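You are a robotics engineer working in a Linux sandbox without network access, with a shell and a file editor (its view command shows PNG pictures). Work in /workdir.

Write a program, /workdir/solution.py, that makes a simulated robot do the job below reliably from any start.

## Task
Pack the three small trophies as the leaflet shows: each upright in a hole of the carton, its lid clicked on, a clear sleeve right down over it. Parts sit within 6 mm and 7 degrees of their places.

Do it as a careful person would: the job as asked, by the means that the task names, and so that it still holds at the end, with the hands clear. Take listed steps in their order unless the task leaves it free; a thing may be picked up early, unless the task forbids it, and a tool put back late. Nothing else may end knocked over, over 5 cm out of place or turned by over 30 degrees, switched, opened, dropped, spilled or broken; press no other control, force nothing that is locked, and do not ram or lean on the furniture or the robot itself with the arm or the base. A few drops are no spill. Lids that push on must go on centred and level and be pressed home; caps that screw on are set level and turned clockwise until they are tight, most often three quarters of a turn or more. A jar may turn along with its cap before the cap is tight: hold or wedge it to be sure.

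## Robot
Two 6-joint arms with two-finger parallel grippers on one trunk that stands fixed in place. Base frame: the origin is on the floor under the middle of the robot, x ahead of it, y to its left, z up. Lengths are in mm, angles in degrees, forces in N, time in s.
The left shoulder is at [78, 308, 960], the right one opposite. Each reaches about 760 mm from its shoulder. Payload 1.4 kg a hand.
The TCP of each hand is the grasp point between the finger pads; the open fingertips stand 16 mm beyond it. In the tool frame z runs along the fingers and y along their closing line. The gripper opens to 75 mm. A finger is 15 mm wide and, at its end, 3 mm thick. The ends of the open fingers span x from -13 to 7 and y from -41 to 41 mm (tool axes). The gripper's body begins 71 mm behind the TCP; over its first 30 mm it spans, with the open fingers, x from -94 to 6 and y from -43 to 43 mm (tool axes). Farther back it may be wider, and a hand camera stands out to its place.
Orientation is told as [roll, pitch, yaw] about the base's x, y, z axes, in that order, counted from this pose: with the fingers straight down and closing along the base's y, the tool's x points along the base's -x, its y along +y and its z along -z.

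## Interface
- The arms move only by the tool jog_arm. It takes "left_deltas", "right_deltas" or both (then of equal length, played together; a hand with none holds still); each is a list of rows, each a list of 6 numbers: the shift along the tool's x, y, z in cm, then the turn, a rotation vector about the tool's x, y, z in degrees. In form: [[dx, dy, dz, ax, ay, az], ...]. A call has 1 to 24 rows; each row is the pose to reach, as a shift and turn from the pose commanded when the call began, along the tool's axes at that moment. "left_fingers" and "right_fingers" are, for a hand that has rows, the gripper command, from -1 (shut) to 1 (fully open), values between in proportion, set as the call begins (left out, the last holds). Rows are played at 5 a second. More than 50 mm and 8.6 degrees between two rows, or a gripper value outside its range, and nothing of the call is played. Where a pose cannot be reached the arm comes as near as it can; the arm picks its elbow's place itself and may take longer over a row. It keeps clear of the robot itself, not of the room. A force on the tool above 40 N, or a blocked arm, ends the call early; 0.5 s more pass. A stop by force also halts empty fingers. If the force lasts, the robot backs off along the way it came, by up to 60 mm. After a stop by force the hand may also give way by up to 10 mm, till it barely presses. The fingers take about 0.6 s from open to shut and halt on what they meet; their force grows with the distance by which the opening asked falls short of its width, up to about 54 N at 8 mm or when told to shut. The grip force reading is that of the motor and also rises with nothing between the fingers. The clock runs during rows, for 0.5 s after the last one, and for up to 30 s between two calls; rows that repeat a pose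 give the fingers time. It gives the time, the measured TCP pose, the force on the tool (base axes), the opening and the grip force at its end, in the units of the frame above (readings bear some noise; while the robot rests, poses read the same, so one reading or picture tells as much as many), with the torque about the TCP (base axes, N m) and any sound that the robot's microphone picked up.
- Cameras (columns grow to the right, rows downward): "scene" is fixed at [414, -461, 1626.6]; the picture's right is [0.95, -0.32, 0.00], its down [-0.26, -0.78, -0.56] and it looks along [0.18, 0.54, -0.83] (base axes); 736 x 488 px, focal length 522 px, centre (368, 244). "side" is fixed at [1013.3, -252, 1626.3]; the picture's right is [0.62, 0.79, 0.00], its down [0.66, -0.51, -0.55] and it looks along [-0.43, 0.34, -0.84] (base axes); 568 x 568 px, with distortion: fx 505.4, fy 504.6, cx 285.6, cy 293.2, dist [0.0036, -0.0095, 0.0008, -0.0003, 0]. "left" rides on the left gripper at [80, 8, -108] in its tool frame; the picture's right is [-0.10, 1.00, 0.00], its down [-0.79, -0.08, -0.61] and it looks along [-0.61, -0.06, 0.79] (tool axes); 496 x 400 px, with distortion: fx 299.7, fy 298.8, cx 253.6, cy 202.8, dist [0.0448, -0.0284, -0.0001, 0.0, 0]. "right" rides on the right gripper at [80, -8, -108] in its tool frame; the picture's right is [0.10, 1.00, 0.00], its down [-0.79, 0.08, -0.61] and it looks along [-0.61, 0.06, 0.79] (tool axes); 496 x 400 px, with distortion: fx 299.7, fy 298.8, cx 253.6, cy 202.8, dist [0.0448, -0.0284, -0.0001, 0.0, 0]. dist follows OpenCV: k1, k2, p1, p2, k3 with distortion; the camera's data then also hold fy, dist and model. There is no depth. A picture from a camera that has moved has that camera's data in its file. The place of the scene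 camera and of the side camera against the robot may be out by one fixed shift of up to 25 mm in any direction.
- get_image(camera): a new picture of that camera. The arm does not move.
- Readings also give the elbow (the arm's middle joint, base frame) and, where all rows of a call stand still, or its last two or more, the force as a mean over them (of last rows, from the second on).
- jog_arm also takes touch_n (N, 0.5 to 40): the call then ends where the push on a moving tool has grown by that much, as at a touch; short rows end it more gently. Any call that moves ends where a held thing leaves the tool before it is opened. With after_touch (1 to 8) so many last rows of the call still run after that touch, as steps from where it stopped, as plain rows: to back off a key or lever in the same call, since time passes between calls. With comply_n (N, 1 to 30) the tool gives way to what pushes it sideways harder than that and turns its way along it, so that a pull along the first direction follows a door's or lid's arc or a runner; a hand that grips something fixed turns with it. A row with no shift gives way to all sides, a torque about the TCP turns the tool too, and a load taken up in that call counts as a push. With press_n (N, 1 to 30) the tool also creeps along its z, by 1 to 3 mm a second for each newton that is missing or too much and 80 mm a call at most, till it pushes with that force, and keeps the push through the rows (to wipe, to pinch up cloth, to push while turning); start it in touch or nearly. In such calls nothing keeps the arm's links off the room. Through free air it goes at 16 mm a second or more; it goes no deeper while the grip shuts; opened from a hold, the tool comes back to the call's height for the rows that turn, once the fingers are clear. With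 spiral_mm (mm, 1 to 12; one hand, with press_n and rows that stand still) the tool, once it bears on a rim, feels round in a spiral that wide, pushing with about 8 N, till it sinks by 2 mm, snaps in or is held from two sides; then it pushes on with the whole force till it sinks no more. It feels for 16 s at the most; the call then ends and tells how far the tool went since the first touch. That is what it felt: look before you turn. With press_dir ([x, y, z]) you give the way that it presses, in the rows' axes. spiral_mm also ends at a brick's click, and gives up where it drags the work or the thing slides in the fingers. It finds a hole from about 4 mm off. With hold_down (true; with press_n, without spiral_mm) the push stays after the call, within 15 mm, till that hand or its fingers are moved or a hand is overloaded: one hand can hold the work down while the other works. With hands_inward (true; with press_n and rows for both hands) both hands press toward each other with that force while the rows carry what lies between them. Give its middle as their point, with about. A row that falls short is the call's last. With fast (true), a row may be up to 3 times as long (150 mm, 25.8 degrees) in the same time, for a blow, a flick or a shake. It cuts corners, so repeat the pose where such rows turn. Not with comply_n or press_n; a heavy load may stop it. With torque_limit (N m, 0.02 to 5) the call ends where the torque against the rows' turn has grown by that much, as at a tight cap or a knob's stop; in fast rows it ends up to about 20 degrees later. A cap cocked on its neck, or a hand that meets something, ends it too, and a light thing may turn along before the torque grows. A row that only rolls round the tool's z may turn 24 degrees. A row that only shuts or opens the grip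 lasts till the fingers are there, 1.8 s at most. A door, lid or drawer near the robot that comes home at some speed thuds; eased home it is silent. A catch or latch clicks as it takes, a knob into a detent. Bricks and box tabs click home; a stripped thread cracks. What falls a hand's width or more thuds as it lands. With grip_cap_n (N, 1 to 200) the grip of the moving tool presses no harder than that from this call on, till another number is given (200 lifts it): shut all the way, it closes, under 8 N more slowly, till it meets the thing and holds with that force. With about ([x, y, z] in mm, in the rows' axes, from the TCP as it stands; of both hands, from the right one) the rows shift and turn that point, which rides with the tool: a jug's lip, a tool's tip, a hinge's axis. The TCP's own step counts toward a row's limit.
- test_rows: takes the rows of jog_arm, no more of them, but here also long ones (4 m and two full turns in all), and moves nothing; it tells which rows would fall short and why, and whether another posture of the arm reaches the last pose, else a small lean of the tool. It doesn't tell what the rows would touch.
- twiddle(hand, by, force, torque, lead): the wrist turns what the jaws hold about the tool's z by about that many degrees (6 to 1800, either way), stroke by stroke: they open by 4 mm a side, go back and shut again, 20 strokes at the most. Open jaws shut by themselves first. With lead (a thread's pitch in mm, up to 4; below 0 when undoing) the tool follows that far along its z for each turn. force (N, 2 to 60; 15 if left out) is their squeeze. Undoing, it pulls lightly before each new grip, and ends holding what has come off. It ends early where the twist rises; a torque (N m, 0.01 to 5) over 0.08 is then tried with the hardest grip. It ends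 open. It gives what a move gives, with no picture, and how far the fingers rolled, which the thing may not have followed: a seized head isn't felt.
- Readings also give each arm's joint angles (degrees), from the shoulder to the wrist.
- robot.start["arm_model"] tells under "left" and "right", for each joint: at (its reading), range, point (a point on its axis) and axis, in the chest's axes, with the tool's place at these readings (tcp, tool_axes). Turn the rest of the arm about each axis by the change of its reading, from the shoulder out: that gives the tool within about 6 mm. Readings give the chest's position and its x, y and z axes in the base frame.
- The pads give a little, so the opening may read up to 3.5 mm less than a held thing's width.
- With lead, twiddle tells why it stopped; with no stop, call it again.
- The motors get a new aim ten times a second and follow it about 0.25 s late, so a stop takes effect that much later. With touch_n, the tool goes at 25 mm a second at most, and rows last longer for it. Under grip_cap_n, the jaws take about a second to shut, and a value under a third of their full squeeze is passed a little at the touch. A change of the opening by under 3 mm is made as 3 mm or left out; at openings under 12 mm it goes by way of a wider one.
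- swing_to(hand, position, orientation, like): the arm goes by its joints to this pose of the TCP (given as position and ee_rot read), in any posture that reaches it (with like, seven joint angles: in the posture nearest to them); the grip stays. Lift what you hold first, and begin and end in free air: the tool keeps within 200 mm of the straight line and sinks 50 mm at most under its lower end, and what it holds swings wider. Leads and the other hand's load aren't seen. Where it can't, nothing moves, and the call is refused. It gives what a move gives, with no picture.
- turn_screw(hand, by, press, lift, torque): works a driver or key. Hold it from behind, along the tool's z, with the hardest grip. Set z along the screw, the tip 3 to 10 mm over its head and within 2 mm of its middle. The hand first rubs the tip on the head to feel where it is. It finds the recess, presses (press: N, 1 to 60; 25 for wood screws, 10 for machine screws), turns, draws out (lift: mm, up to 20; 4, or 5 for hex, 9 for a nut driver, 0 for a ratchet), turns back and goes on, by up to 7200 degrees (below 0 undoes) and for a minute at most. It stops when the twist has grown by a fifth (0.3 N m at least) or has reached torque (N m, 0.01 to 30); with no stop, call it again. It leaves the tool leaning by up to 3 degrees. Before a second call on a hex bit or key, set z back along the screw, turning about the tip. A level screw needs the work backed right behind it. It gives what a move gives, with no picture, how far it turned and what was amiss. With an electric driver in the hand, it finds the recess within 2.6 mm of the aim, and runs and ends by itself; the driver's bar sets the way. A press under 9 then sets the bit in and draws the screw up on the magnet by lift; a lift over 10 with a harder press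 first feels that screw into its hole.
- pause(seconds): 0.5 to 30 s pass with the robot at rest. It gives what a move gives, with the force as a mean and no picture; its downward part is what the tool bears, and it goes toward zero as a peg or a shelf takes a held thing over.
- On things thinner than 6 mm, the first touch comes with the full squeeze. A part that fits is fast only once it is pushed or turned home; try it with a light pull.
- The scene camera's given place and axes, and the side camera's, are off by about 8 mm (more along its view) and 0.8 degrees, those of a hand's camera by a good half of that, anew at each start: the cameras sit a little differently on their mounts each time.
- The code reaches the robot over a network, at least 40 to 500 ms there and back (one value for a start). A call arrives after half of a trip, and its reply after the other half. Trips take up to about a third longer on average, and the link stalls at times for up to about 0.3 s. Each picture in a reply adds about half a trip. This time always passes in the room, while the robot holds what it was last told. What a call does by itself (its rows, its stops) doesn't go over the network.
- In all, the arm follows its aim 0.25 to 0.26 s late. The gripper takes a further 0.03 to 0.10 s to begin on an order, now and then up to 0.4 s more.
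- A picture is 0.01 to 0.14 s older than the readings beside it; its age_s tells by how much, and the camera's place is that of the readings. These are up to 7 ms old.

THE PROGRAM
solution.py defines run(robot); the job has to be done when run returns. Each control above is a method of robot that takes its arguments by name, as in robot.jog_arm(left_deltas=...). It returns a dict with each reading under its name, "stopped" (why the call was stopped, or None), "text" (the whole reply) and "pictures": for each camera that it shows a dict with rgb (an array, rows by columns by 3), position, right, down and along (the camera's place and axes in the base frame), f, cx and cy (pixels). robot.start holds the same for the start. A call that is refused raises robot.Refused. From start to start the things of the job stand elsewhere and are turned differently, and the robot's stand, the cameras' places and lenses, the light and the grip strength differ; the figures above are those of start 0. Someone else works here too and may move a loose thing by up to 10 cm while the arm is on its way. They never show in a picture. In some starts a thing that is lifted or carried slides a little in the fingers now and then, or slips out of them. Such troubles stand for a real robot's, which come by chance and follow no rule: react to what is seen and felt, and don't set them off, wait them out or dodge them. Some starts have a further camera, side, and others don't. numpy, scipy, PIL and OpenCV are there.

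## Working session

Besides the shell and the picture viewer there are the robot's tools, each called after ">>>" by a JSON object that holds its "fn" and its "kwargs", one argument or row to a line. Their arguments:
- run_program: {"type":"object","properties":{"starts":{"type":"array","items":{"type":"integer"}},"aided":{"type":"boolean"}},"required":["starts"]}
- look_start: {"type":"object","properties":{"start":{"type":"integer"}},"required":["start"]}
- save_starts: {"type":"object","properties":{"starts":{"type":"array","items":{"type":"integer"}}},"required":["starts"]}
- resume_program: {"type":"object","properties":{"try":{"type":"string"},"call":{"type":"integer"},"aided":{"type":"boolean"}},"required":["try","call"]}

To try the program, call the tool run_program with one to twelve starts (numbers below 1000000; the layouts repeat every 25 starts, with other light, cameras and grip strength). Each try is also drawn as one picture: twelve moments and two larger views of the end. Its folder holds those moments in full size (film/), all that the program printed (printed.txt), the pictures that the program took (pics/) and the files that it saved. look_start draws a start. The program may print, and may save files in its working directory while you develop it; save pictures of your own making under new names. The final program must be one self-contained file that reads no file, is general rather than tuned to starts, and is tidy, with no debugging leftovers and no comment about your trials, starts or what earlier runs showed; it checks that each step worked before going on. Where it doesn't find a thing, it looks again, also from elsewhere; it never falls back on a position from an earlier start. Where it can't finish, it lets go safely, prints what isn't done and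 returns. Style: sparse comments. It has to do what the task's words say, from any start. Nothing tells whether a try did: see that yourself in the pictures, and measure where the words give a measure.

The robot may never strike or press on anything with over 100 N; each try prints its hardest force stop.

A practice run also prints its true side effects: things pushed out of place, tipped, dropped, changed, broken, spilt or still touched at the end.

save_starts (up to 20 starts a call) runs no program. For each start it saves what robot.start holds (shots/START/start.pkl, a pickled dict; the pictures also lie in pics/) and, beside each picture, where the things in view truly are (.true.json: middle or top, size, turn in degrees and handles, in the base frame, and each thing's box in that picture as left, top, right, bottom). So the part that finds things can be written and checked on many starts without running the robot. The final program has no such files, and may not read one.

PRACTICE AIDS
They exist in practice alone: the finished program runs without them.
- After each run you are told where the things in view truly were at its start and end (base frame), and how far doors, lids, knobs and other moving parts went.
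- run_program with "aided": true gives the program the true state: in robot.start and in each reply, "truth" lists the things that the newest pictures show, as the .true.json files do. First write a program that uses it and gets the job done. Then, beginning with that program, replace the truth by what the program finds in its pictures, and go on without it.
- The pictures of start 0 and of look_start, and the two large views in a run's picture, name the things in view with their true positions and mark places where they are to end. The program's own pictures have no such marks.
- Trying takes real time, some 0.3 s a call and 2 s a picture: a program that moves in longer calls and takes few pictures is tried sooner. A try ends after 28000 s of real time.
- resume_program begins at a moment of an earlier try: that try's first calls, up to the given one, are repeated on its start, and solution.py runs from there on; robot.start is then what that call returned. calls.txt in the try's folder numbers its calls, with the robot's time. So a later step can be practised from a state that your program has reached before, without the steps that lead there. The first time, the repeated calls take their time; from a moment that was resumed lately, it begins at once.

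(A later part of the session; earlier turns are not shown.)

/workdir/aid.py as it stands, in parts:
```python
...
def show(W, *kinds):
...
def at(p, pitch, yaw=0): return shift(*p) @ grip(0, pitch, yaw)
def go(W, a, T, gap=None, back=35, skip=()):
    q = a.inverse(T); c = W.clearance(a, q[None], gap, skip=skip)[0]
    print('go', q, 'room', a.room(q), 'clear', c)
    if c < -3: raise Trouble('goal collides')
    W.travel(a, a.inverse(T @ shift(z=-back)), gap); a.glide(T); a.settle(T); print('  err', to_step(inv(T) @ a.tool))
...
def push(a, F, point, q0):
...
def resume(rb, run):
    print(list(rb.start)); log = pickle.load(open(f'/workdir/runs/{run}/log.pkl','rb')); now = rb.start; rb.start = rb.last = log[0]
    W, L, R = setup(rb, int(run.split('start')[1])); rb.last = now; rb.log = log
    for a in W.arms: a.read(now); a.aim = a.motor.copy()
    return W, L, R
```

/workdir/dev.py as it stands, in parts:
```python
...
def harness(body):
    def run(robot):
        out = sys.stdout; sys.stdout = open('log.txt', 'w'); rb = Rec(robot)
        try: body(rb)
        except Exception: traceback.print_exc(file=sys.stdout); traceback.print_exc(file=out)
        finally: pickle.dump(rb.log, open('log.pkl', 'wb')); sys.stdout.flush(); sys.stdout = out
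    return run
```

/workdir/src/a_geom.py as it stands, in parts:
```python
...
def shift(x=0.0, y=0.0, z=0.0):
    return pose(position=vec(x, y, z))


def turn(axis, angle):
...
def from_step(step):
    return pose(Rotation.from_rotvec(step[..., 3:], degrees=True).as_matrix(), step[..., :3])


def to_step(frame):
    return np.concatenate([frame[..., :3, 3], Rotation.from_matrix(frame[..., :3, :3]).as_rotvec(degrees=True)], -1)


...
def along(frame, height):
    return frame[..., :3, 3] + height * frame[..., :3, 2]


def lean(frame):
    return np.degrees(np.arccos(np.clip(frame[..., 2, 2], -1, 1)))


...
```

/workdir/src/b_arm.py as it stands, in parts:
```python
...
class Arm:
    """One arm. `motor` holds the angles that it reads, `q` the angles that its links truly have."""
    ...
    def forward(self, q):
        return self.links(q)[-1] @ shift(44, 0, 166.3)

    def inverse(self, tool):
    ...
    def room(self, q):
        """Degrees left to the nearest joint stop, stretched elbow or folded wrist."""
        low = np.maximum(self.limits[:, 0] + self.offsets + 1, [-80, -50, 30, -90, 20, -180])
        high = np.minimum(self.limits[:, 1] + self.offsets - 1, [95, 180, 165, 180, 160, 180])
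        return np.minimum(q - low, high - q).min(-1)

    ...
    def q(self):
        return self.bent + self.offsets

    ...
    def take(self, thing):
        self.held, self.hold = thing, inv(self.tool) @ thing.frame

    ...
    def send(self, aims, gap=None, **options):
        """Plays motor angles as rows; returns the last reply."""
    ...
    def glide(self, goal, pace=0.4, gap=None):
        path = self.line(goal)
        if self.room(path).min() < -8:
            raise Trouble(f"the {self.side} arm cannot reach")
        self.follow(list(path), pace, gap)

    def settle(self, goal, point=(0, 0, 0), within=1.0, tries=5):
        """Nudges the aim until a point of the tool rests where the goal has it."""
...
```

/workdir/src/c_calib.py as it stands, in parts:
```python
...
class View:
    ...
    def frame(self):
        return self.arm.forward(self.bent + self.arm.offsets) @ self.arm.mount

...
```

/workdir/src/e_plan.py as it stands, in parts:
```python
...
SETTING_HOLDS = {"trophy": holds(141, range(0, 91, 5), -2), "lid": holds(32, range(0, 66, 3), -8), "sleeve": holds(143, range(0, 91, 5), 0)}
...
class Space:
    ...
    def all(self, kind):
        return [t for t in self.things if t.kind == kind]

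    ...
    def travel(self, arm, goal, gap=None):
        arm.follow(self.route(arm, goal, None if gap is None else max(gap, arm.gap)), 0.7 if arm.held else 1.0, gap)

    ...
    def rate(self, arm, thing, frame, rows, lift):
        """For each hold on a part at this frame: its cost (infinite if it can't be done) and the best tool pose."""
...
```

```bash
cd /workdir && cat dev.py aid.py exp.py build.sh lg.sh ld.py common.py
```

```text
# ---- dev harness
import pickle, sys, time, traceback
np.set_printoptions(suppress=True, precision=2, linewidth=200)
class Rec:
    def __init__(s, robot):
        s.r = robot; s.start = robot.start; s.Refused = robot.Refused; s.log = [robot.start]; s.last = robot.start
    def __getattr__(s, n):
        def f(**k):
            r = getattr(s.r, n)(**k); r['call'] = (n, dict(k)); s.log.append(r); s.last = r
            if n == 'get_image': r['tag'] = ''; print(f'  #{len(s.log)-1} pic', k['camera'])
            else:
                sd = 'right' if 'right_deltas' in k else 'left'
                ex = {a: b for a, b in r.items() if a not in s.start and 'allow' not in a and 'mean force' not in a and a not in ('call', 'truth')}
                print(f'  #{len(s.log)-1} t={r["clock"]}', sd[0], len(k.get(sd + '_deltas', [])), {a: (np.round(b, 2).tolist()) for a, b in k.items() if 'deltas' not in a} or '', 'p', r[sd + '_position'], 'F', r[sd + '_contact_force'], 'gap', r[sd + '_finger_gap'], r[sd + '_finger_force'], r['stopped'] or '', ex or '')
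            sys.stdout.flush()
            return r
        return f
def harness(body):
    def run(robot):
        out = sys.stdout; sys.stdout = open('log.txt', 'w'); rb = Rec(robot)
        try: body(rb)
        except Exception: traceback.print_exc(file=sys.stdout); traceback.print_exc(file=out)
        finally: pickle.dump(rb.log, open('log.pkl', 'wb')); sys.stdout.flush(); sys.stdout = out
    return run
CAL = pickle.load(open('/workdir/cal2.pkl','rb'))
def setup(rb, s):
    A = [Arm(rb,'left'), Arm(rb,'right')]
    for a,(o,m) in zip(A, CAL[s]): a.offsets, a.mount_error = o, m
    W = Space(A); W.rb = rb; W.d = np.array({13:(-8.4,2,-7.5),3:(-6.5,0,-11),24:(-17,3.5,-7)}[s],float); sync(W); return W, A[0], A[1]
KIND = {'three-cell carton':'carton','small crate':'crate','small trophy':'trophy','small lid':'lid','clear sleeve':'sleeve'}
def sync(W):
    for t in W.rb.last['truth']:
        k = KIND.get(t['name'])
        if not k: continue
        c = np.array(t['centre']) + W.d
        old = [u for u in W.all(k) if norm(along(u.frame,t['size'][2]/2)-c) < (40 if k in SHAPES else 200)]
        f = shift(*c) @ turn('z', t['yaw'] + ((188 if t['centre'][1]>380 else 172) if k=='trophy' else 0)) @ turn('y', t['tilt']) @ shift(z=-t['size'][2]/2)
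        if k=='trophy' and t['tilt']>70: f = shift(z=-5.5) @ f
        if old: old[0].frame = f
        else: W.things.append(Thing(k, f))
    W.carton = W.all('carton')[0]; W.crate = W.all('crate')[0]; W.table = W.carton.frame[2,3]
def show(W, *kinds):
    print('TRUTH', [(KIND[t['name']][:2], *[int(v) for v in t['centre']], int(t['yaw']), t['tilt']) for t in W.rb.last['truth'] if KIND.get(t['name']) in kinds and (t['centre'][2] > 772 or 'carton' in t['name'])])
def at(p, pitch, yaw=0): return shift(*p) @ grip(0, pitch, yaw)
def go(W, a, T, gap=None, back=35, skip=()):
    q = a.inverse(T); c = W.clearance(a, q[None], gap, skip=skip)[0]
    print('go', q, 'room', a.room(q), 'clear', c)
    if c < -3: raise Trouble('goal collides')
    W.travel(a, a.inverse(T @ shift(z=-back)), gap); a.glide(T); a.settle(T); print('  err', to_step(inv(T) @ a.tool))
def G(rows): return grip(rows[:,0], rows[:,1], 0, rows[:,2])
def push(a, F, point, q0):
    ax, at_ = a.axes(a.q); return q0 + np.degrees((ax * np.cross((point - at_) / 1000, F)).sum(1) / [80,80,80,10,10,10])
def seat(W, a, th, goal, lift):
    T = goal @ turn('z', np.arange(0, 360, 5)) @ inv(a.hold); q = a.inverse(T)
    sc = np.minimum(np.minimum(a.room(q), a.room(a.inverse(shift(z=lift) @ T))), 30) + np.minimum(W.clearance(a, q, APPROACH_GAP[th.kind], (None, None), [th]), 30) - abs(q[:,4]-90)*.1 - abs(q[:,5])*.05
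    return T[sc.argmax()]
def resume(rb, run):
    print(list(rb.start)); log = pickle.load(open(f'/workdir/runs/{run}/log.pkl','rb')); now = rb.start; rb.start = rb.last = log[0]
    W, L, R = setup(rb, int(run.split('start')[1])); rb.last = now; rb.log = log
    for a in W.arms: a.read(now); a.aim = a.motor.copy()
    return W, L, R
def body(rb):
    W, L, R = resume(rb, '014_start13')
    R.aim = R.inverse(functools.reduce(lambda T, r: T @ from_step(np.array(r['call'][1]['right_deltas'][-1]) * [10,10,10,1,1,1]), [r for r in rb.log[1:] if 'right_deltas' in r['call'][1]], R.forward(Arm(rb,'right').motor)))
    pic = lambda a: rb.get_image(camera=a.side)
    tr = W.all('trophy')[2]; tr.frame = W.carton.frame @ shift(81, 1, 4.5)
    W.travel(L, L.inverse(at(tr.frame[:3,3] + [30, 170, 210], 35, -95)), 75)
    lid = W.all('lid')[0]; goal = tr.frame @ shift(z=145); H = SETTING_HOLDS['lid']
    c1, T1 = W.rate(R, lid, lid.frame, H, 30); c2, T2 = W.rate(R, lid, goal, H, 30); i = (c1 + c2 + abs(H[:,1]-45)*.1).argmin(); print(H[i], c1[i], c2[i])
    go(W, R, T1[i], 32, 30, [lid]); pic(R); R.send([R.aim], 0, grip_cap_n=200); R.take(lid); R.glide(shift(z=30) @ T1[i]); pic(R); show(W, 'lid'); print('BELIEF', along(lid.frame,19) - W.d)
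    T = seat(W, R, lid, goal, 30); W.travel(R, R.inverse(shift(z=30) @ T)); pic(R); pic(L)
    R.glide(shift(z=9) @ T); R.settle(shift(z=9) @ T); pic(R); pic(L); show(W, 'lid', 'trophy')
    for dx, dy in [(5,0),(3,0),(-3,0),(0,3),(0,-3),(0,0)]:
        U = shift(dx,dy,9) @ T; R.glide(U); R.settle(U, within=.7); show(W, 'lid', 'trophy'); print('OFF', dx, dy, lid.frame[:3,3]-goal[:3,3]); R.glide(shift(z=-12) @ U, .2); print('   ->', lid.frame[:3,3]-goal[:3,3]); show(W, 'lid', 'trophy')
    q0 = R.motor.copy(); p = lid.frame[:3,3]
    for f in (3, 6, 9, 12, 15, 18, 21, 24, 16, 8, 0):
        r = R.send(list(np.linspace(R.aim, push(R, [0,0,-f], p, q0), 4)[1:])); print('PRESS', f, to_step(inv(shift(*goal[:3,3])) @ lid.frame)[:3], lean(lid.frame), R.motor - q0); show(W, 'lid')
        if f in (3, 24): pic(L)
    R.send([R.aim], 32); R.held = None; R.glide(shift(z=30) @ T); pic(R); pic(L); show(W, 'lid', 'trophy', 'carton'); lid.frame = goal
    sl = W.all('sleeve')[0]; goal = W.carton.frame @ shift(81, 1, 29); H = SETTING_HOLDS['sleeve']
    c1, T1 = W.rate(R, sl, sl.frame, H, 60); c2, T2 = W.rate(R, sl, goal, H, 175); i = (c1 + c2 + abs(H[:,1]-50)*.05).argmin(); print(H[i], c1[i], c2[i])
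    go(W, R, T1[i], 75, 50, [sl]); pic(R); show(W, 'sleeve')
    for n in (5, 10):
        R.send([R.aim]*2, 0, grip_cap_n=n); pic(R)
    R.take(sl); R.glide(shift(z=60) @ T1[i]); show(W, 'sleeve'); print('BELIEF', sl.middle - W.d)
    T = seat(W, R, sl, goal, 175); W.travel(R, R.inverse(shift(z=175) @ T)); pic(R); pic(L); show(W, 'sleeve'); print('BELIEF', sl.middle - W.d)
    for z in (130, 95, 50, 15, 0, -4):
        R.glide(shift(z=z) @ T); print('SL', sl.frame[:3,3] - goal[:3,3]); show(W, 'sleeve')
    pic(L); R.send([R.aim], 75); R.held = None; R.glide(shift(z=50) @ T); pic(R); pic(L); show(W, 'lid', 'trophy', 'carton', 'sleeve')
import functools
run = harness(body)
#!/bin/bash
cd /workdir; cat src/[a-z]_*.py "$@" > solution.py; python3 -m py_compile solution.py
#!/bin/bash
cat /workdir/runs/$1*/log.txt | sed "s/'left_fingers'/f/;s/'right_fingers'/f/;s/'grip_cap_n'/cap/;s/  */ /g" | grep -v ' pic ' | cut -c1-${2:-220}
import pickle,time,types,glob,sys
for f in sorted(glob.glob('/workdir/src/[a-z]_*.py')): exec(compile(open(f).read(),f,'exec'))
np.set_printoptions(suppress=True,precision=2,linewidth=220)
from sheet import sheet
def loadlog(run): return pickle.load(open(glob.glob(f'/workdir/runs/{run}*/log.pkl')[0],'rb'))
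def track(run,side):
    log=loadlog(run); a=Arm(types.SimpleNamespace(start=log[0]),side); T=a.forward(a.aim)
    for i,r in enumerate(log[1:],1):
        n,k=r['call']
        if 'clock' not in r: continue
        a.read(r)
        if side+'_deltas' in k: T=T@from_step(np.array(k[side+'_deltas'][-1])*[10,10,10,1,1,1])
        elif n!='pause': continue
        ax,at=a.axes(a.motor); p=a.forward(a.motor)[:3,3]
        tau=(ax*(np.cross((p-at)/1000,r[side+'_contact_force'])+r[side+'_wrist_torque'])).sum(1)
        yield i,r,a.inverse(T),a.motor,tau
import json,pickle,glob,numpy as np,cv2
def truth(s):
    T=[]
    for f in glob.glob(f'/workdir/shots/{s}/pics/*.true.json'):
        for t in json.load(open(f))['things']:
            if not any(u['name']==t['name'] and u['centre']==t['centre'] for u in T): T.append(t)
    return T
def start(s): return pickle.load(open(f'/workdir/shots/{s}/start.pkl','rb'))
```

```bash
cd /workdir && cat vis0.py sheet.py t_cal.py; ls runs; ./lg.sh 016 200 | head -120
```

```text
import numpy as np, cv2, pickle
from scipy import ndimage as ni
from scipy.optimize import least_squares
from kin import *
np.set_printoptions(suppress=True,precision=2,linewidth=200)
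def T(R,p):
    M=np.eye(4); M[:3,:3]=R; M[:3,3]=p; return M
def ex(v): return T(Rot.from_rotvec(v[3:6],degrees=True).as_matrix(),v[:3])
def lg(M): return np.r_[M[:3,3],Rot.from_matrix(M[:3,:3]).as_rotvec(degrees=True)]
inv=np.linalg.inv
def ap(M,P): return P@M[:3,:3].T+M[:3,3]
class View:
    def __init__(s,c):
        s.K=np.array([[c['f'],0,c['cx']-.5],[0,c.get('fy',c['f']),c['cy']-.5],[0,0,1]])
        s.rgb=cv2.undistort(c['rgb'],s.K,np.array(c['dist'])) if 'dist' in c else c['rgb']
        s.T=T(Rot.from_matrix(np.array([c['right'],c['down'],c['along']]).T).as_matrix(),c['position'])
        s.f=s.rgb.astype(np.float32)
    def px(s,P): 
        q=P@s.K.T; return q[...,:2]/q[...,2:]
def load(run):
    log=pickle.load(open(f'/workdir/runs/{run}/log.pkl','rb')); out=[]; hist=[]
    for r in log:
        if 'clock' in r: last=r; hist.append(r)
        if 'tag' in r:
            c=list(r['pictures'])[0]; v=View(r['pictures'][c]); v.side=c; v.tag=r['tag']; v.r=last; v.hist=hist[:]; v.truth=r.get('truth')
            if c in('left','right'): v.q=np.array(last[c+'_joint angles'])[J]; v.tool=T(rpy(*last[c+'_ee_rot']),last[c+'_position'])
            out.append(v)
    return log[0],out
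def samp(im,uv):
    sh=uv.shape[:-1]; u=uv.reshape(-1,uv.shape[-2],2).astype(np.float32)
    return cv2.remap(im,u[...,0],u[...,1],cv2.INTER_CUBIC,borderMode=cv2.BORDER_REPLICATE).reshape(sh+im.shape[2:])
def cells(v):
    g=cv2.GaussianBlur(v.f.min(2),(0,0),0.8); out=[]
    for th in np.arange(90,220,8):
        cs,h=cv2.findContours((g>th).astype(np.uint8),cv2.RETR_CCOMP,cv2.CHAIN_APPROX_NONE)
        for i,c in enumerate(cs):
            if h[0,i,3]<0 or len(c)<15: continue
            a=cv2.contourArea(c); par=cs[h[0,i,3]]; A=cv2.contourArea(par)
            e=cv2.fitEllipse(c)
            if .03<a/A<.13 and A>.9*cv2.contourArea(cv2.convexHull(par)) and abs(a/(np.pi/4*e[1][0]*e[1][1])-1)<.08:
                if all(np.linalg.norm(np.array(e[0])-o)>8 for o in out): out.append(np.array(e[0]))
    return np.array(out)
def carton_edges(eye,g):
    hf,rh,ch,w,pitch=g
    P=[];D=[];kind=[]
    def line(a,b,k,n=10):
        a=np.array(a,float);b=np.array(b,float)
        for t in np.linspace(.08,.92,n): P.append(a+(b-a)*t);D.append((b-a)/np.linalg.norm(b-a));kind.append(k)
    sq=np.array([[1,-1],[1,1],[-1,1],[-1,-1],[1,-1]])
    for cx in(-pitch,0,pitch):
        for a,b in zip(sq,sq[1:]):
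            n=(a+b)/2; out=n@(eye[:2]-[cx,0])>39
            z=38 if out else hf
            line([cx+a[0]*w,a[1]*w,z],[cx+b[0]*w,b[1]*w,z],0)
        for t in np.linspace(0,2*np.pi,17)[:-1]: P.append([cx+rh*np.cos(t),rh*np.sin(t),ch]);D.append([np.sin(t),-np.cos(t),0]);kind.append(1)
    for a,b in zip(sq,sq[1:]):
        n=(a+b)/2; S=np.array([123,42]); out=n@(eye[:2]-n*S)>0
        line([*(a*S),0 if out else 38],[*(b*S),0 if out else 38],2,24 if n[1] else 10)
    return np.array(P),np.array(D),np.array(kind)
def measure(v,M,g,rad):
    eye=inv(M)[:3,3]; P,D,k=carton_edges(eye,g)
    up=P+(eye-P)*((38-P[:,2])/(eye[2]-P[:,2]))[:,None]; cx=np.round(P[:,0]/81)*81
    ok=(k>0)|((abs(up[:,0]-cx)<=g[3]+.01)&(abs(up[:,1])<=g[3]+.01))
    u=v.px(ap(M,P)); t=v.px(ap(M,P+D))-u; t/=np.linalg.norm(t,axis=1)[:,None]; n=np.c_[t[:,1],-t[:,0]]
    s=np.arange(-rad,rad+.01,.25); uv=u[:,None]+n[:,None]*s[:,None]
    f=cv2.GaussianBlur(v.f,(0,0),.6)
    pr=samp(f,uv); a=np.where((k<2)[:,None],pr[...,2],2.5*(pr[...,2]-.75*pr[...,0])); gr=np.gradient(a,.25,axis=1)
    i=gr.argmax(1); ok&=(gr.max(1)>8)&(i>0)&(i<len(s)-1)&(samp(v.free,uv).min(1)>.9)
    return ok,u+n*s[i][:,None],n,eye
def fit_carton(v,M,g):
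    for rad in(10,6,3,2):
        ok,u,n,eye=measure(v,M,g,rad); P=carton_edges(eye,g)[0]
        r=least_squares(lambda x:((v.px(ap(M@ex(x),P))-u)*n).sum(1)[ok],np.zeros(6),loss='cauchy',f_scale=rad/5); M=M@ex(r.x)
    v.meas=(ok,u,n,eye)
    return M,np.median(abs(r.fun)),ok.sum()
import sys,cv2,numpy as np,glob,os
def sheet(files,cols=4,scale=1,out='/workdir/v.png'):
    ims=[]
    for f in files:
        im=cv2.imread(f) if isinstance(f,str) else f
        if scale!=1: im=cv2.resize(im,None,fx=scale,fy=scale,interpolation=cv2.INTER_CUBIC if scale>1 else cv2.INTER_AREA)
        if isinstance(f,str): cv2.putText(im,os.path.basename(f),(3,14),0,0.5,(0,0,255),1)
        ims.append(im)
    h=max(i.shape[0] for i in ims); w=max(i.shape[1] for i in ims)
    cols=min(cols,len(ims)); rows=-(-len(ims)//cols)
    S=np.zeros((rows*h,cols*w,3),np.uint8)
    for k,i in enumerate(ims): S[k//cols*h:k//cols*h+i.shape[0],k%cols*w:k%cols*w+i.shape[1]]=i
    cv2.imwrite(out,S)
if __name__=='__main__': sheet(sys.argv[3:],int(sys.argv[1]),float(sys.argv[2]))
import pickle,time,types
for f in 'a_geom b_arm c_calib'.split(): exec(open(f'src/{f}.py').read())
np.set_printoptions(suppress=True,precision=2,linewidth=200)
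def loadv(run):
    log=pickle.load(open(f'runs/{run}/log.pkl','rb')); rb=types.SimpleNamespace(start=log[0]); A=[Arm(rb,'left'),Arm(rb,'right')]; V=[]
    for r in log:
        if 'clock' in r:
            for a in A: a.read(r)
        if 'tag' in r:
            c=list(r['pictures'])[0]; k=c=='right'; v=View(r['pictures'][c],A[k],A[1-k]); v.tag=r['tag']; V.append(v)
    return log[0],A,V
if __name__=='__main__':
  for run in ['007_start13','007_start3','007_start24']:
    st,A,V=loadv(run); C=Calibration(A); t=time.time()
    for a in A: C.measure_fingers(a,[v for v in V if v.arm is a][::4]); print(a.mount_error, np.median(abs(C.finger_edges[a](a.mount_error))))
    fe=C.finger_edges; C.finger_edges={}
    for v in V: C.add(v)
    print(C.solve([60,30,12,6,3,2,1.5,1.5]),time.time()-t)
    for a in A: m=fe[a](a.mount_error); print(a.offsets,a.mount_error,((m[:30]+m[30:60])/2)[[0,4,9,10,14,19,20,24,29]],m[-2:])
    C.finger_edges=fe; print(C.solve([3,2,1.5,1.5]))
    for a in A: m=fe[a](a.mount_error); print(a.offsets,a.mount_error,((m[:30]+m[30:60])/2)[[0,4,9,10,14,19,20,24,29]],m[-2:])
    CAL=globals().setdefault('CAL',{}); CAL[int(run.split('start')[1])]=[(a.offsets,a.mount_error) for a in A]; pickle.dump(CAL,open('cal2.pkl','wb'))
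003_start3
007_start13
007_start24
007_start3
008_start24
009_start13
010_start13
011_start13
012_start13
013_start13
014_start13
015_start13
016_start13
['stopped', 'text', 'clock', 'left_position', 'left_ee_rot', 'left_contact_force', 'left_wrist_torque', 'left_finger_gap', 'left_finger_force', 'left_joint angles', 'left_elbow', 'right_position', 'ri
 #39 t=57.3 l 7 {f: 1.0} p [407.5, 83.3, 949.9] F [-0.3, 0.4, -1.1] gap 74.9 0.0 
[32. 45. -8.] 0.6314239330879645 0.6699290838841603
go [ 37.2 22.29 138.89 1.82 132.32 65.58] room 26.107460397420112 clear 19.507525995935907
 #40 t=61.3 r 12 {f: -0.15} p [335.0, -168.1, 792.0] F [0.1, 0.1, 1.3] gap 32.3 0.1 
 #41 t=62.9 r 4 p [353.1, -181.6, 771.0] F [-1.6, 1.8, 3.0] gap 32.3 0.1 
 #42 t=63.9 r 1 p [355.0, -181.1, 771.5] F [-2.3, -1.9, 0.2] gap 32.3 0.1 
 err [ 0.39 0.04 0.93 0.06 -0.18 0.09]
 #44 t=65.4 r 1 {cap: 200, f: -1.0} p [358.2, -181.1, 774.9] F [-1.8, -0.9, 2.6] gap 13.1 56.1 
 #45 t=66.9 r 4 p [353.4, -180.8, 802.0] F [0.5, -0.4, -3.3] gap 13.1 55.9 
TRUTH [('li', 362, -187, 788, -90, 1)]
BELIEF [ 360.72 -188.05 788.38]
 #47 t=72.1 r 19 p [373.2, -77.0, 955.9] F [2.9, 1.0, 1.7] gap 13.1 55.9 
 #50 t=74.1 r 3 p [374.3, -78.9, 934.9] F [0.3, 0.3, 1.0] gap 13.1 56.2 
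 #51 t=75.1 r 1 p [374.3, -78.4, 933.7] F [-2.2, -0.7, -1.6] gap 13.1 56.2 
 #52 t=76.0 r 1 p [377.3, -76.9, 938.6] F [-1.5, 0.0, 2.5] gap 13.1 56.2 
 #53 t=77.0 r 1 p [377.1, -77.0, 938.4] F [0.4, 0.8, 0.8] gap 13.1 56.1 
 #54 t=77.9 r 1 p [375.2, -78.2, 934.9] F [0.9, 1.0, 0.2] gap 13.1 55.6 
 #55 t=78.8 r 1 p [374.9, -77.8, 935.0] F [-0.2, -0.5, -0.5] gap 13.1 55.4 
TRUTH [('tr', 380, -76, 817, 127, 0), ('li', 379, -77, 915, -19, 0)]
 #58 t=80.6 r 2 p [379.5, -79.5, 934.7] F [-2.3, -0.1, -0.9] gap 13.1 56.0 
 #59 t=81.5 r 1 p [382.2, -77.5, 937.1] F [-2.1, -0.5, -1.3] gap 13.1 56.2 
 #60 t=82.4 r 1 p [381.6, -76.9, 937.3] F [-1.1, -0.8, -0.4] gap 13.1 56.2 
 #61 t=83.4 r 1 p [381.3, -76.9, 937.3] F [1.1, 1.9, 0.8] gap 13.1 55.7 
 #62 t=84.4 r 1 p [380.6, -78.2, 935.5] F [5.1, 3.8, 0.9] gap 13.1 55.7 
 #63 t=85.3 r 1 p [380.2, -77.8, 935.8] F [-0.6, -0.4, -1.6] gap 13.1 55.6 
TRUTH [('tr', 380, -76, 817, 127, 0), ('li', 385, -78, 915, -19, 0)]
OFF 5 0 [ 4.71 -0.64 8.07]
 #64 t=86.8 r 4 p [382.4, -75.0, 929.1] F [-0.7, -1.3, 2.0] gap 13.1 55.8 
 -> [8.08 2.29 1.25]
TRUTH [('tr', 381, -75, 817, 127, 2), ('li', 388, -74, 909, -19, 2)]
 #65 t=88.2 r 3 p [377.2, -76.9, 934.6] F [0.1, 0.6, -1.5] gap 13.1 55.8 
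 #66 t=89.1 r 1 p [378.5, -76.6, 938.1] F [1.0, 0.8, -0.8] gap 13.1 55.8 
 #67 t=90.0 r 1 p [378.3, -77.1, 938.1] F [-3.5, -1.8, -1.9] gap 13.1 56.7 
 #68 t=91.0 r 1 p [378.2, -76.9, 938.2] F [-0.2, -0.3, -0.3] gap 13.1 56.1 
 #69 t=91.9 r 1 p [378.5, -77.2, 937.8] F [-4.7, -2.1, -2.6] gap 13.1 56.4 
 #70 t=92.9 r 1 p [379.2, -77.7, 937.9] F [0.1, 0.9, 1.7] gap 13.1 55.9 
TRUTH [('tr', 380, -76, 817, 127, 0), ('li', 383, -76, 918, -19, 1)]
OFF 3 0 [ 3.34 0.43 10.16]
 #71 t=94.2 r 3 p [381.3, -74.8, 929.5] F [0.1, 0.0, 1.1] gap 13.1 55.8 
 -> [6.64 2.57 1.68]
TRUTH [('tr', 382, -75, 817, 127, 2), ('li', 386, -74, 910, -19, 1)]
 #72 t=95.6 r 3 p [371.2, -76.5, 935.8] F [-3.7, -3.3, -2.4] gap 13.1 56.1 
 #73 t=96.5 r 1 p [372.7, -76.3, 937.4] F [0.9, 0.7, 0.3] gap 13.1 56.1 
 #74 t=97.4 r 1 p [372.3, -76.9, 937.9] F [2.3, 1.8, 0.9] gap 13.1 56.0 
 #75 t=98.3 r 1 p [372.3, -76.9, 937.9] F [0.9, 0.4, -0.7] gap 13.1 56.0 
 #76 t=99.3 r 1 p [372.2, -77.7, 936.6] F [0.4, 0.8, 0.5] gap 13.1 55.5 
TRUTH [('tr', 380, -76, 817, 127, 0), ('li', 376, -77, 917, -20, 1)]
OFF -3 0 [-3.24 -0.32 9.05]
 #77 t=101.0 r 4 p [376.4, -74.8, 931.2] F [0.6, 1.7, 4.1] gap 13.1 55.6 
 -> [1.45 3.92 3.46]
TRUTH [('tr', 383, -74, 817, 127, 3), ('li', 381, -73, 912, -19, 2)]
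 #78 t=102.1 r 2 p [374.1, -75.8, 934.8] F [-2.2, -1.1, -2.6] gap 13.1 56.0 
 #79 t=103.0 r 1 p [376.1, -73.2, 937.0] F [-1.0, -1.1, -1.1] gap 13.1 56.5 
 #80 t=103.9 r 1 p [375.8, -72.9, 937.1] F [0.2, 0.2, -0.4] gap 13.1 56.1 
 #81 t=104.9 r 1 p [375.6, -73.7, 936.2] F [3.9, 2.5, -0.1] gap 13.1 55.8 
TRUTH [('tr', 380, -76, 817, 127, 0), ('li', 380, -74, 916, -19, 0)]
OFF 0 3 [0.68 2.81 8.59]
 #82 t=106.2 r 3 p [378.7, -71.0, 930.9] F [-3.7, -3.0, 1.1] gap 13.1 56.0 
 -> [4.33 6.89 3.12]
TRUTH [('tr', 382, -74, 817, 127, 3), ('li', 384, -70, 911, -19, 2)]
 #83 t=107.5 r 3 p [375.5, -81.8, 935.4] F [-0.7, 1.4, -1.4] gap 13.1 55.6 
 #84 t=108.5 r 1 p [375.6, -80.9, 938.7] F [1.6, 0.3, 0.1] gap 13.1 56.0 
 #85 t=109.4 r 1 p [375.7, -80.4, 938.7] F [-1.7, -1.1, -0.6] gap 13.1 56.3 
 #86 t=110.3 r 1 p [376.0, -79.8, 938.0] F [0.7, -0.6, 1.0] gap 13.1 56.4 
 #87 t=111.2 r 1 p [375.1, -79.9, 935.8] F [-5.2, -2.9, -0.8] gap 13.1 56.6 
TRUTH [('tr', 380, -76, 817, 127, 0), ('li', 380, -80, 916, -19, 1)]
OFF 0 -3 [ 0.21 -3.32 8.16]
 #88 t=112.6 r 3 p [376.5, -79.0, 925.5] F [0.2, -1.1, 2.3] gap 13.1 56.3 
 -> [ 1.66 -2.35 -2.18]
TRUTH [('tr', 379, -76, 817, 127, 0), ('li', 381, -79, 906, -19, 1)]
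 #89 t=113.9 r 3 p [374.7, -76.8, 934.9] F [0.3, -0.8, -1.5] gap 13.1 56.4 
 #90 t=114.9 r 1 p [374.9, -76.7, 937.4] F [-1.2, -1.1, -1.9] gap 13.1 55.8 
TRUTH [('tr', 380, -76, 817, 127, 0), ('li', 380, -77, 917, -19, 0)]
OFF 0 0 [-0.03 -0.16 9.78]
 #91 t=116.4 r 4 p [377.9, -74.9, 930.3] F [-4.6, -2.2, 0.1] gap 13.1 55.8 
 -> [3.33 3.02 2.54]
TRUTH [('tr', 382, -75, 817, 127, 2), ('li', 383, -74, 911, -19, 2)]
 #92 t=117.7 r 3 p [376.4, -74.4, 929.7] F [-1.3, 0.8, 3.7] gap 13.1 56.4 
PRESS 3 [1.61 3.55 1.92] 1.3607768840526393 [ 0. -0.03 0.04 0.22 -0.41 0.05]
TRUTH [('li', 381, -73, 910, -19, 2)]
 #94 t=119.4 r 3 p [373.0, -73.8, 928.3] F [-0.1, 0.8, 7.4] gap 13.1 55.8 
PRESS 6 [-2.03 4.09 0.51] 1.4021869672240064 [ 0.05 -0.25 0.39 0.41 -1.05 0.32]
TRUTH [('li', 377, -71, 909, -18, 2)]
 #95 t=120.8 r 3 p [369.3, -72.4, 926.5] F [0.8, 0.6, 8.2] gap 13.1 56.3 
PRESS 9 [-6.28 5.25 -1.29] 1.9534847738146304 [ 0.16 -0.12 0.23 1.27 -1.76 0.94]
TRUTH [('li', 374, -70, 908, -18, 3)]
 #96 t=122.1 r 3 p [365.8, -71.4, 924.5] F [-0.6, 0.2, 12.3] gap 13.1 56.1 
PRESS 12 [-10.41 6.35 -3.28] 2.7003794135468255 [ 0.26 -0.09 0.34 1.72 -2.39 1.32]
TRUTH [('li', 371, -68, 907, -18, 3)]
 #97 t=123.5 r 3 p [364.3, -71.0, 923.1] F [-1.3, 0.2, 15.2] gap 13.1 55.9 
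PRESS 15 [-12.26 6.87 -4.67] 3.213351549258318 [ 0.26 0. 0.44 1.81 -2.71 1.65]
TRUTH [('li', 370, -67, 907, -18, 4)]
 #98 t=124.8 r 3 p [363.5, -70.7, 921.8] F [-0.8, 0.9, 17.1] gap 13.1 56.4 
PRESS 18 [-13.27 7.05 -5.94] 3.2924918764175706 [ 0.41 0.18 0.42 1.95 -2.59 1.74]
TRUTH [('li', 370, -66, 907, -18, 4)]
 #99 t=126.1 r 3 p [361.1, -72.5, 916.0] F [-0.5, 2.8, 17.8] gap 13.1 56.6 
PRESS 21 [-16.34 4.94 -11.65] 3.7074861747456334 [ 0.37 0.57 0.94 1.94 -2.62 1.75]
TRUTH [('li', 370, -67, 907, -18, 3)]
 #100 t=127.5 r 3 p [360.4, -72.6, 915.2] F [-1.1, 0.1, 19.0] gap 13.1 56.2 
PRESS 24 [-17.42 4.98 -12.43] 4.029669210155813 [ 0.33 0.68 0.87 2.2 -2.8 1.85]
TRUTH [('li', 370, -67, 907, -18, 4)]
 #102 t=129.2 r 3 p [364.1, -71.4, 922.8] F [0.9, 1.8, 14.1] gap 13.1 56.0 
PRESS 16 [-13.42 7.48 -4.96] 3.368298483308043 [ 0.2 0.05 0.35 2.06 -2.78 1.66]
TRUTH [('li', 370, -67, 907, -18, 4)]
 #103 t=130.7 r 3 p [366.8, -70.8, 926.1] F [2.8, 4.0, 7.6] gap 13.1 55.9 
PRESS 8 [-9.8 8.02 -1.7 ] 2.822688549827595 [ 0.28 -0.2 0.31 1.44 -2.27 1.55]
TRUTH [('li', 371, -68, 907, -18, 3)]
 #104 t=132.1 r 3 p [376.0, -74.2, 930.6] F [-4.7, -2.0, -2.0] gap 13.1 55.9 
PRESS 0 [0.65 4.94 2.79] 1.7552673357437327 [-0.09 -0.29 0.26 -0.02 -0.75 0.14]
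TRUTH [('li', 380, -72, 911, -19, 2)]
 #105 t=133.2 r 1 {f: -0.15} p [376.1, -73.8, 930.8] F [0.8, 0.3, 0.0] gap 32.0 0.2 
 #106 t=134.8 r 4 p [374.8, -77.8, 957.2] F [0.1, -0.6, -0.9] gap 32.0 0.1 
TRUTH [('ca', 386, 1, 757, -93, 0), ('tr', 380, -77, 817, 126, 0), ('li', 382, -78, 908, -20, 16)]
[143. 50. 0.] 0.5288793141136188 0.7498093191850004
go [ 23.26 -5.69 142.29 19.58 135.36 58.19] room 22.707422388873397 clear 26.192588124669143
 #109 t=139.6 r 15 {f: 1.0} p [319.7, -249.7, 907.2] F [-0.1, -1.6, 0.2] gap 74.9 0.0 
 #110 t=141.7 r 7 p [348.7, -276.8, 876.6] F [1.1, 4.5, 0.9] gap 74.9 0.0 
 err [ 0.37 -0.28 0.22 0.24 -0.07 0.02]
TRUTH [('sl', 354, -282, 822, -91, 0), ('sl', 457, -277, 822, -89, 0), ('sl', 559, -275, 822, -89, 0)]
```

View /workdir/start0/pics/000_scene.png

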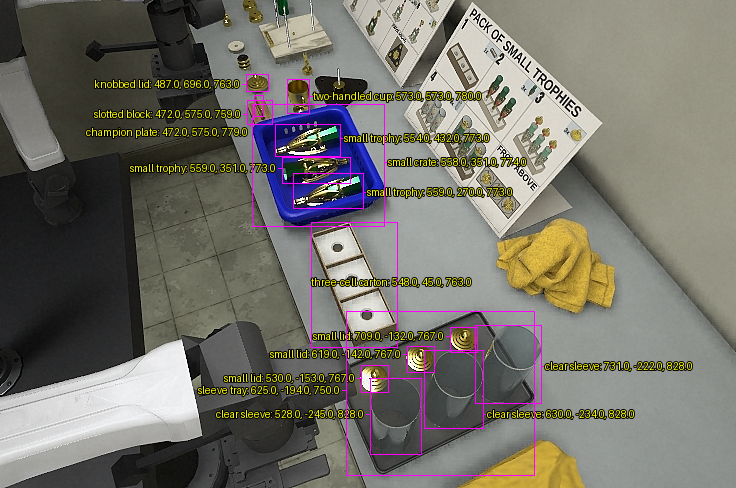

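```bash
cd /workdir && cat > exp.py <<'EOF'
def body(rb):
    W, L, R = resume(rb, '014_start13')
    R.aim = R.inverse(functools.reduce(lambda T, r: T @ from_step(np.array(r['call'][1]['right_deltas'][-1]) * [10,10,10,1,1,1]), [r for r in rb.log[1:] if 'right_deltas' in r['call'][1]], R.forward(Arm(rb,'right').motor)))
    pic = lambda a: rb.get_image(camera=a.side)
    tr = W.all('trophy')[2]; tr.frame = shift(1,-2.5) @ W.carton.frame @ shift(81, 1, 4.5)
    W.travel(L, L.inverse(at(tr.frame[:3,3] + [30, 170, 210], 35, -95)), 75)
    lid = W.all('lid')[0]; goal = tr.frame @ shift(z=145); H = SETTING_HOLDS['lid']
    c1, T1 = W.rate(R, lid, lid.frame, H, 30); c2, T2 = W.rate(R, lid, goal, H, 30); i = (c1 + c2 + abs(H[:,1]-42)*.1).argmin(); print(H[i], c1[i], c2[i])
    go(W, R, T1[i], 32, 30, [lid]); R.send([R.aim], 0, grip_cap_n=200); R.take(lid); R.glide(shift(z=30) @ T1[i]); pic(R); show(W, 'lid'); print('BELIEF', along(lid.frame,19) - W.d)
    T = goal @ turn('z', np.arange(0, 360, 2)) @ inv(R.hold); q = R.inverse(T); T = T[(abs(q[:,4]-90) + 1000*(R.room(q)<0)).argmin()]; print(R.inverse(T))
    W.travel(R, R.inverse(shift(z=30) @ T))
    R.glide(shift(z=9) @ T); R.settle(shift(z=9) @ T, within=.7); pic(R); pic(L); show(W, 'lid', 'trophy')
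    R.glide(shift(z=-3) @ T, .2); print('   ->', lid.frame[:3,3]-goal[:3,3]); show(W, 'lid', 'trophy')
    q0 = R.motor.copy(); p = lid.frame[:3,3]; T0 = R.forward(q0); trim = np.zeros(6)
    for f in (2, 4, 6, 8, 10, 12, 14, 16, 18, 20, 22, 24, 26, 28, 20, 12, 6, 0):
        r = R.send(list(np.linspace(R.aim, push(R, [0,0,-f], p, q0) + trim*f, 3)[1:])); print('PRESS', f, to_step(inv(shift(*goal[:3,3])) @ lid.frame)[:3], lean(lid.frame), R.motor - q0, R.aim - R.motor); show(W, 'lid', 'trophy')
        if 'lick' in r['text'] or 'ound' in r['text']: print(r['text'])
        q0 = R.inverse(shift(z=R.forward(R.motor)[2,3] - T0[2,3]) @ T0)
        trim += .7 * (q0 - R.motor) / max(f, 8)
        if f in (2, 28): pic(L); pic(R)
    R.send([R.aim], 32); R.held = None; R.glide(shift(z=30) @ T); pic(R); pic(L); show(W, 'lid', 'trophy', 'carton'); lid.frame = goal
import functools
run = harness(body)
EOF
./build.sh dev.py aid.py exp.py
```

```text
(no output)
```

>>> {"fn": "resume_program", "kwargs": {
  "try": "014_start13",
  "call": 36,
  "aided": true
}}

```text
start 13: the program ran to its end; ended at 105 s after 43 calls; force stops 0; side effects: none; picture: runs/017_start13/film.png
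truly, at the start (base frame, mm): three-cell carton middle [385.0, 1.0, 757.0], turned -93.0 degrees; small trophy middle [431.0, 394.0, 767.0], turned 168.0 degrees; clear sleeve middle [355.0, -279.0, 822.0], turned -89.0 degrees; small trophy middle [429.0, 313.0, 767.0], turned 5.0 degrees; clear sleeve middle [457.0, -277.0, 822.0], turned -89.0 degrees; small trophy middle [422.0, 232.0, 767.0], turned -175.0 degrees; clear sleeve middle [559.0, -275.0, 822.0], turned -89.0 degrees; small lid middle [365.0, -187.0, 761.0], turned -89.0 degrees; small lid middle [455.0, -185.0, 761.0], turned -89.0 degrees; small lid middle [545.0, -184.0, 761.0], turned -89.0 degrees; small crate middle [428.0, 313.0, 768.0], turned -93.0 degrees; champion plate middle [363.0, 543.0, 773.0], turned -90.0 degrees; slotted block middle [363.0, 543.0, 753.0], turned -90.0 degrees; two-handled cup middle [463.0, 534.0, 774.0], turned -90.0 degrees; sleeve tray middle [456.0, -237.0, 744.0], turned -89.0 degrees; folded yellow t-shirt middle [484.0, -487.0, 790.0], turned -90.0 degrees
truly, at the end (base frame, mm): three-cell carton middle [378.0, -5.0, 757.0], turned -94.0 degrees; small trophy middle [432.0, 394.0, 767.0], turned 168.0 degrees; clear sleeve middle [355.0, -279.0, 822.0], turned -89.0 degrees; small trophy middle [429.0, 313.0, 767.0], turned 5.0 degrees; clear sleeve middle [457.0, -277.0, 822.0], turned -89.0 degrees; small trophy middle [368.0, -83.0, 817.0], turned 130.0 degrees; clear sleeve middle [559.0, -275.0, 822.0], turned -89.0 degrees; small lid middle [369.0, -87.0, 904.0], turned -9.0 degrees; small lid middle [455.0, -185.0, 761.0], turned -89.0 degrees; small lid middle [545.0, -184.0, 761.0], turned -89.0 degrees; sleeve tray middle [456.0,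 -237.0, 744.0], turned -89.0 degrees; small crate middle [428.0, 313.0, 768.0], turned -94.0 degrees; packing leaflet middle [785.0, 230.0, 871.0], turned -90.0 degrees; folded yellow t-shirt middle [484.0, -487.0, 790.0], turned -90.0 degrees; yellow t-shirt middle [785.0, -110.0, 770.0], its own corners (two of the hem, then the upper outer ends) [[706.0, -115.0, 740.0], [778.0, -107.0, 740.0], [835.0, -209.0, 739.0], [730.0, -34.0, 739.0]], the middle of its top edge [869.0, -132.0, 743.0], 20% lying open
```

```bash
cd /workdir && ./lg.sh 017 260 | tail -n +8
```

```text
 err [ 0.13 0.61 0.91 -0.09 -0.21 -0.13]
 #43 t=64.8 r 1 {cap: 200, f: -1.0} p [357.1, -180.6, 775.1] F [-2.1, -0.4, 2.4] gap 12.8 56.1 
 #44 t=66.3 r 4 p [353.3, -179.7, 801.4] F [0.4, 0.7, -4.6] gap 12.8 56.1 
TRUTH [('li', 363, -187, 787, -87, 1)]
BELIEF [ 361.71 -187.39 787.48]
[ 35.39 -0.65 126.87 11.39 90.83 1.19]
 #46 t=71.1 r 17 p [374.9, -80.8, 954.5] F [-3.0, -1.2, -2.5] gap 12.8 55.7 
 #47 t=72.4 r 3 p [375.1, -81.6, 935.0] F [0.0, -0.1, 1.9] gap 12.8 56.8 
 #48 t=73.3 r 1 p [374.9, -81.1, 933.4] F [-0.8, -0.6, -0.4] gap 12.8 56.3 
 #49 t=74.4 r 1 p [375.5, -80.0, 935.2] F [2.0, 0.3, 1.6] gap 12.8 56.0 
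 #50 t=75.4 r 1 p [376.9, -80.6, 936.6] F [-0.4, -0.1, -0.6] gap 12.8 56.1 
 #51 t=76.3 r 1 p [376.5, -80.1, 936.7] F [0.4, -0.1, -1.3] gap 12.8 56.1 
 #52 t=77.3 r 1 p [376.6, -80.2, 936.7] F [1.7, 1.4, 0.1] gap 12.8 55.8 
TRUTH [('tr', 380, -76, 817, 127, 0), ('li', 382, -79, 917, -13, 1)]
 #55 t=79.4 r 4 p [377.1, -79.6, 925.4] F [-0.6, -0.6, 2.5] gap 12.8 55.7 
 -> [ 1.06 1.03 -2.16]
TRUTH [('tr', 380, -76, 817, 127, 0), ('li', 383, -79, 906, -13, 1)]
 #56 t=80.6 r 2 p [376.0, -80.0, 924.9] F [-1.8, -1.8, 0.8] gap 12.8 56.2 
PRESS 2 [ 0.34 -0.31 -2.61] 0.13356461582686702 [ 0.14 -0.04 -0.01 0.35 0.24 0.02] [-0.14 0.57 0.53 1.19 -0.26 -0.01]
TRUTH [('tr', 379, -76, 817, 127, 0), ('li', 382, -80, 905, -13, 0)]
 #59 t=82.4 r 2 p [376.3, -81.1, 924.3] F [-0.3, 0.5, 2.5] gap 12.8 56.4 
PRESS 4 [-0.35 -0.13 -3.23] 0.27670629720552314 [-0.14 -0.05 -0.04 0.49 -0.04 0.03] [ 0.09 1.13 1.12 2.42 -0.08 -0.03]
TRUTH [('tr', 379, -76, 817, 127, 0), ('li', 382, -80, 905, -13, 0)]
 #60 t=83.6 r 2 p [375.8, -80.6, 923.8] F [1.2, 0.0, 8.2] gap 12.8 55.9 
PRESS 6 [-0.44 -0.36 -3.72] 0.3456807497328395 [-0.01 -0.04 -0.14 0.67 0.01 -0.02] [ 0.01 1.71 1.82 3.36 -0.17 0.02]
TRUTH [('tr', 379, -76, 817, 127, 0), ('li', 382, -80, 905, -13, 0)]
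 #61 t=84.7 r 2 p [376.4, -80.0, 923.1] F [-2.1, -1.1, 9.8] gap 12.8 55.9 
PRESS 8 [ 0.25 0.64 -4.46] 0.1829058225039461 [-0.04 -0.05 0.16 -0.01 -0.13 -0.03] [ 0.04 2.34 2.24 4.81 -0.1 0.04]
TRUTH [('tr', 380, -76, 817, 127, 0), ('li', 383, -79, 905, -13, 1)]
 #62 t=85.9 r 2 p [375.5, -80.9, 921.5] F [-4.3, -2.6, 11.0] gap 12.8 56.0 {'heard': 'snap'}
PRESS 10 [-0.3 -0.79 -6.01] 0.07652655499820277 [ 0.05 -0.25 0.58 -0.24 0.21 0.1 ] [-0.01 3.21 2.37 6.13 -0.38 -0.06]
TRUTH [('tr', 380, -76, 816, 127, 0), ('li', 383, -79, 904, -13, 1)]
 #63 t=87.1 r 2 p [376.0, -80.0, 920.8] F [-3.3, -2.1, 15.6] gap 12.8 55.9 
PRESS 12 [ 0.1 -0.02 -6.73] 0.14387854163238809 [ 0.06 -0.02 0.01 0.31 0.01 -0.11] [-0.06 3.91 3.25 6.72 -0.4 0.05]
TRUTH [('tr', 380, -75, 816, 127, 0), ('li', 383, -79, 904, -12, 0)]
 #64 t=88.2 r 2 p [376.6, -78.3, 920.3] F [-0.3, -1.7, 19.6] gap 12.8 56.0 
PRESS 14 [ 1.07 1.54 -7.26] 0.17191427222652222 [ 0.26 0.12 0.01 -0.13 0.14 0.04] [-0.3 4.49 3.86 7.8 -0.6 0. ]
TRUTH [('tr', 381, -75, 816, 127, 1), ('li', 384, -78, 904, -12, 0)]
 #65 t=89.3 r 2 p [375.7, -79.4, 917.7] F [-1.1, -2.2, 20.1] gap 12.8 55.9 
PRESS 16 [-0.45 0.9 -9.84] 0.1935686820123053 [ 0.13 0.19 0.28 -0.17 0. 0.08] [-0.39 5.02 4.18 8.91 -0.71 -0.02]
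TRUTH [('tr', 381, -75, 816, 128, 1), ('li', 385, -78, 904, -12, 0)]
 #66 t=90.5 r 2 p [377.0, -81.0, 913.5] F [-2.1, -0.5, 21.2] gap 12.8 55.7 
PRESS 18 [ 0.27 0.22 -14.1 ] 0.4509834553674334 [-0.37 0.35 0.58 -0.71 -0.47 0.01] [-0.02 5.56 4.52 10.2 -0.32 0. ]
TRUTH [('tr', 382, -75, 816, 128, 2), ('li', 387, -78, 904, -11, 1)]
 #67 t=91.7 r 2 p [379.3, -77.8, 911.9] F [-1.8, -2.5, 24.8] gap 12.8 56.1 
PRESS 20 [ 3.99 2.55 -15.77] 0.9222870458989229 [-0.07 0.44 0.39 -1.52 -0.24 0.11] [-0.08 6.19 5.29 11.82 -0.06 -0.22]
TRUTH [('tr', 383, -74, 817, 129, 3), ('li', 391, -75, 904, -10, 3)]
 #68 t=92.9 r 2 p [380.9, -77.5, 911.3] F [-0.5, -0.2, 26.0] gap 12.8 55.7 
PRESS 22 [ 5.65 3.28 -16.39] 1.2783183771152375 [-0.13 0.46 0.37 -1.92 -0.16 0.02] [ 0.02 6.62 5.72 14.05 -0.02 -0.23]
TRUTH [('tr', 384, -74, 817, 130, 4), ('li', 392, -74, 904, -10, 3)]
 #69 t=94.0 r 2 p [381.9, -77.3, 910.8] F [-4.8, -3.0, 26.4] gap 12.8 55.5 
PRESS 24 [ 6.46 3.74 -16.91] 1.2679577110687374 [-0.17 0.65 0.15 -1.89 -0.16 -0.08] [ 0.15 6.77 6.26 16.47 0.09 -0.18]
TRUTH [('tr', 384, -73, 817, 130, 4), ('li', 393, -73, 904, -9, 4)]
 #70 t=95.1 r 2 p [381.2, -76.6, 910.4] F [-1.7, -1.1, 25.7] gap 12.8 55.9 
PRESS 26 [ 6.06 3.87 -17.31] 1.1674667422831229 [-0.05 0.65 0.06 -1.7 -0.21 -0.14] [ 0.16 6.94 6.81 18.69 0.26 -0.09]
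TRUTH [('tr', 384, -73, 817, 131, 5), ('li', 393, -73, 904, -9, 4)]
 #71 t=96.3 r 2 p [379.8, -75.8, 909.9] F [-3.4, -2.1, 26.1] gap 12.8 55.7 
PRESS 28 [ 4.75 4.66 -17.79] 1.2623681248226268 [ 0.22 0.46 0.34 -1.9 -0.07 -0.08] [-0.07 7.25 7.05 21.38 0.25 -0.02]
TRUTH [('tr', 384, -73, 817, 131, 5), ('li', 393, -73, 904, -9, 4)]
 #74 t=98.1 r 2 p [381.4, -76.9, 912.2] F [-1.1, -0.2, 16.7] gap 12.8 56.6 
PRESS 20 [ 5.5 4.94 -15.49] 1.3618602376560618 [-0.04 0.26 -0.1 -1.36 -0.04 -0.05] [ 0.03 5.04 5.26 16.28 0.06 0.14]
TRUTH [('tr', 384, -73, 817, 131, 4), ('li', 392, -73, 904, -9, 4)]
 #75 t=99.3 r 2 p [383.3, -74.8, 919.5] F [-1.3, -2.5, 9.8] gap 12.8 56.1 
PRESS 12 [ 8.81 6.69 -8.23] 2.555613974899534 [ 0.14 -0.25 -0.08 -2.07 0.12 -0.09] [-0.12 3.22 3.08 11.81 -0.09 0.16]
TRUTH [('tr', 384, -73, 817, 131, 4), ('li', 392, -73, 904, -9, 4)]
 #76 t=100.4 r 2 p [382.9, -77.3, 922.3] F [4.0, 2.1, 2.0] gap 12.8 56.1 
PRESS 6 [ 7.33 4.73 -5.41] 1.7538631423970674 [-0.24 0.22 0.06 -1.88 -0.13 -0.11] [0.2 1.09 1.1 8.16 0.1 0.17]
TRUTH [('tr', 379, -77, 817, 131, 6), ('li', 389, -76, 904, -9, 6)]
 #77 t=101.5 r 2 p [381.9, -76.6, 923.7] F [-1.5, -1.0, -2.5] gap 12.8 56.3 
PRESS 0 [ 7.05 4.27 -3.99] 1.6545499568676567 [-0.02 0.31 0.26 -2.07 -0.02 -0.1 ] [ 0.02 -0.31 -0.26 2.07 0.02 0.1 ]
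TRUTH [('tr', 376, -78, 817, 131, 6), ('li', 387, -76, 904, -9, 6)]
 #78 t=102.7 r 1 {f: -0.15} p [378.1, -79.3, 922.7] F [0.0, -0.3, -1.1] gap 31.7 0.1 
 #79 t=104.2 r 4 p [375.1, -81.1, 956.1] F [0.9, 0.6, -1.0] gap 31.7 0.0 
TRUTH [('ca', 378, -5, 757, -94, 0), ('tr', 366, -84, 817, 130, 3), ('li', 365, -89, 904, -9, 3)]
```

```bash
cd /workdir; ls runs/017_start13/pics runs/016_start13/pics runs/014_start13/pics; python3 sheet.py 4 1 runs/017_start13/pics/*_{left,right}.png
```

```text
runs/014_start13/pics:
000_left.json
000_left.png
000_right.json
000_right.png
000_scene.json
000_scene.png
000_side.json
000_side.png
008_left.json
008_left.png
011_left.json
011_left.png
013_right.json
013_right.png
017_right.json
017_right.png
019_right.json
019_right.png
023_left.json
023_left.png
024_right.json
024_right.png
028_right.json
028_right.png
030_right.json
030_right.png
033_left.json
033_left.png
035_left.json
035_left.png
038_left.json
038_left.png
046_left.json
046_left.png
047_right.json
047_right.png

runs/016_start13/pics:
053_right.json
053_right.png
057_right.json
057_right.png
060_right.json
060_right.png
061_left.json
061_left.png
069_right.json
069_right.png
070_left.json
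070_left.png
113_left.json
113_left.png
122_left.json
122_left.png
129_right.json
129_right.png
130_left.json
130_left.png
134_right.json
134_right.png
136_right.json
136_right.png
138_right.json
138_right.png
142_right.json
142_right.png
143_left.json
143_left.png
151_left.json
151_left.png
155_right.json
155_right.png
156_left.json
156_left.png

runs/017_start13/pics:
056_right.json
056_right.png
065_right.json
065_right.png
067_left.json
067_left.png
070_left.json
070_left.png
071_right.json
071_right.png
088_left.json
088_left.png
089_right.json
089_right.png
097_right.json
097_right.png
098_left.json
098_left.png
```

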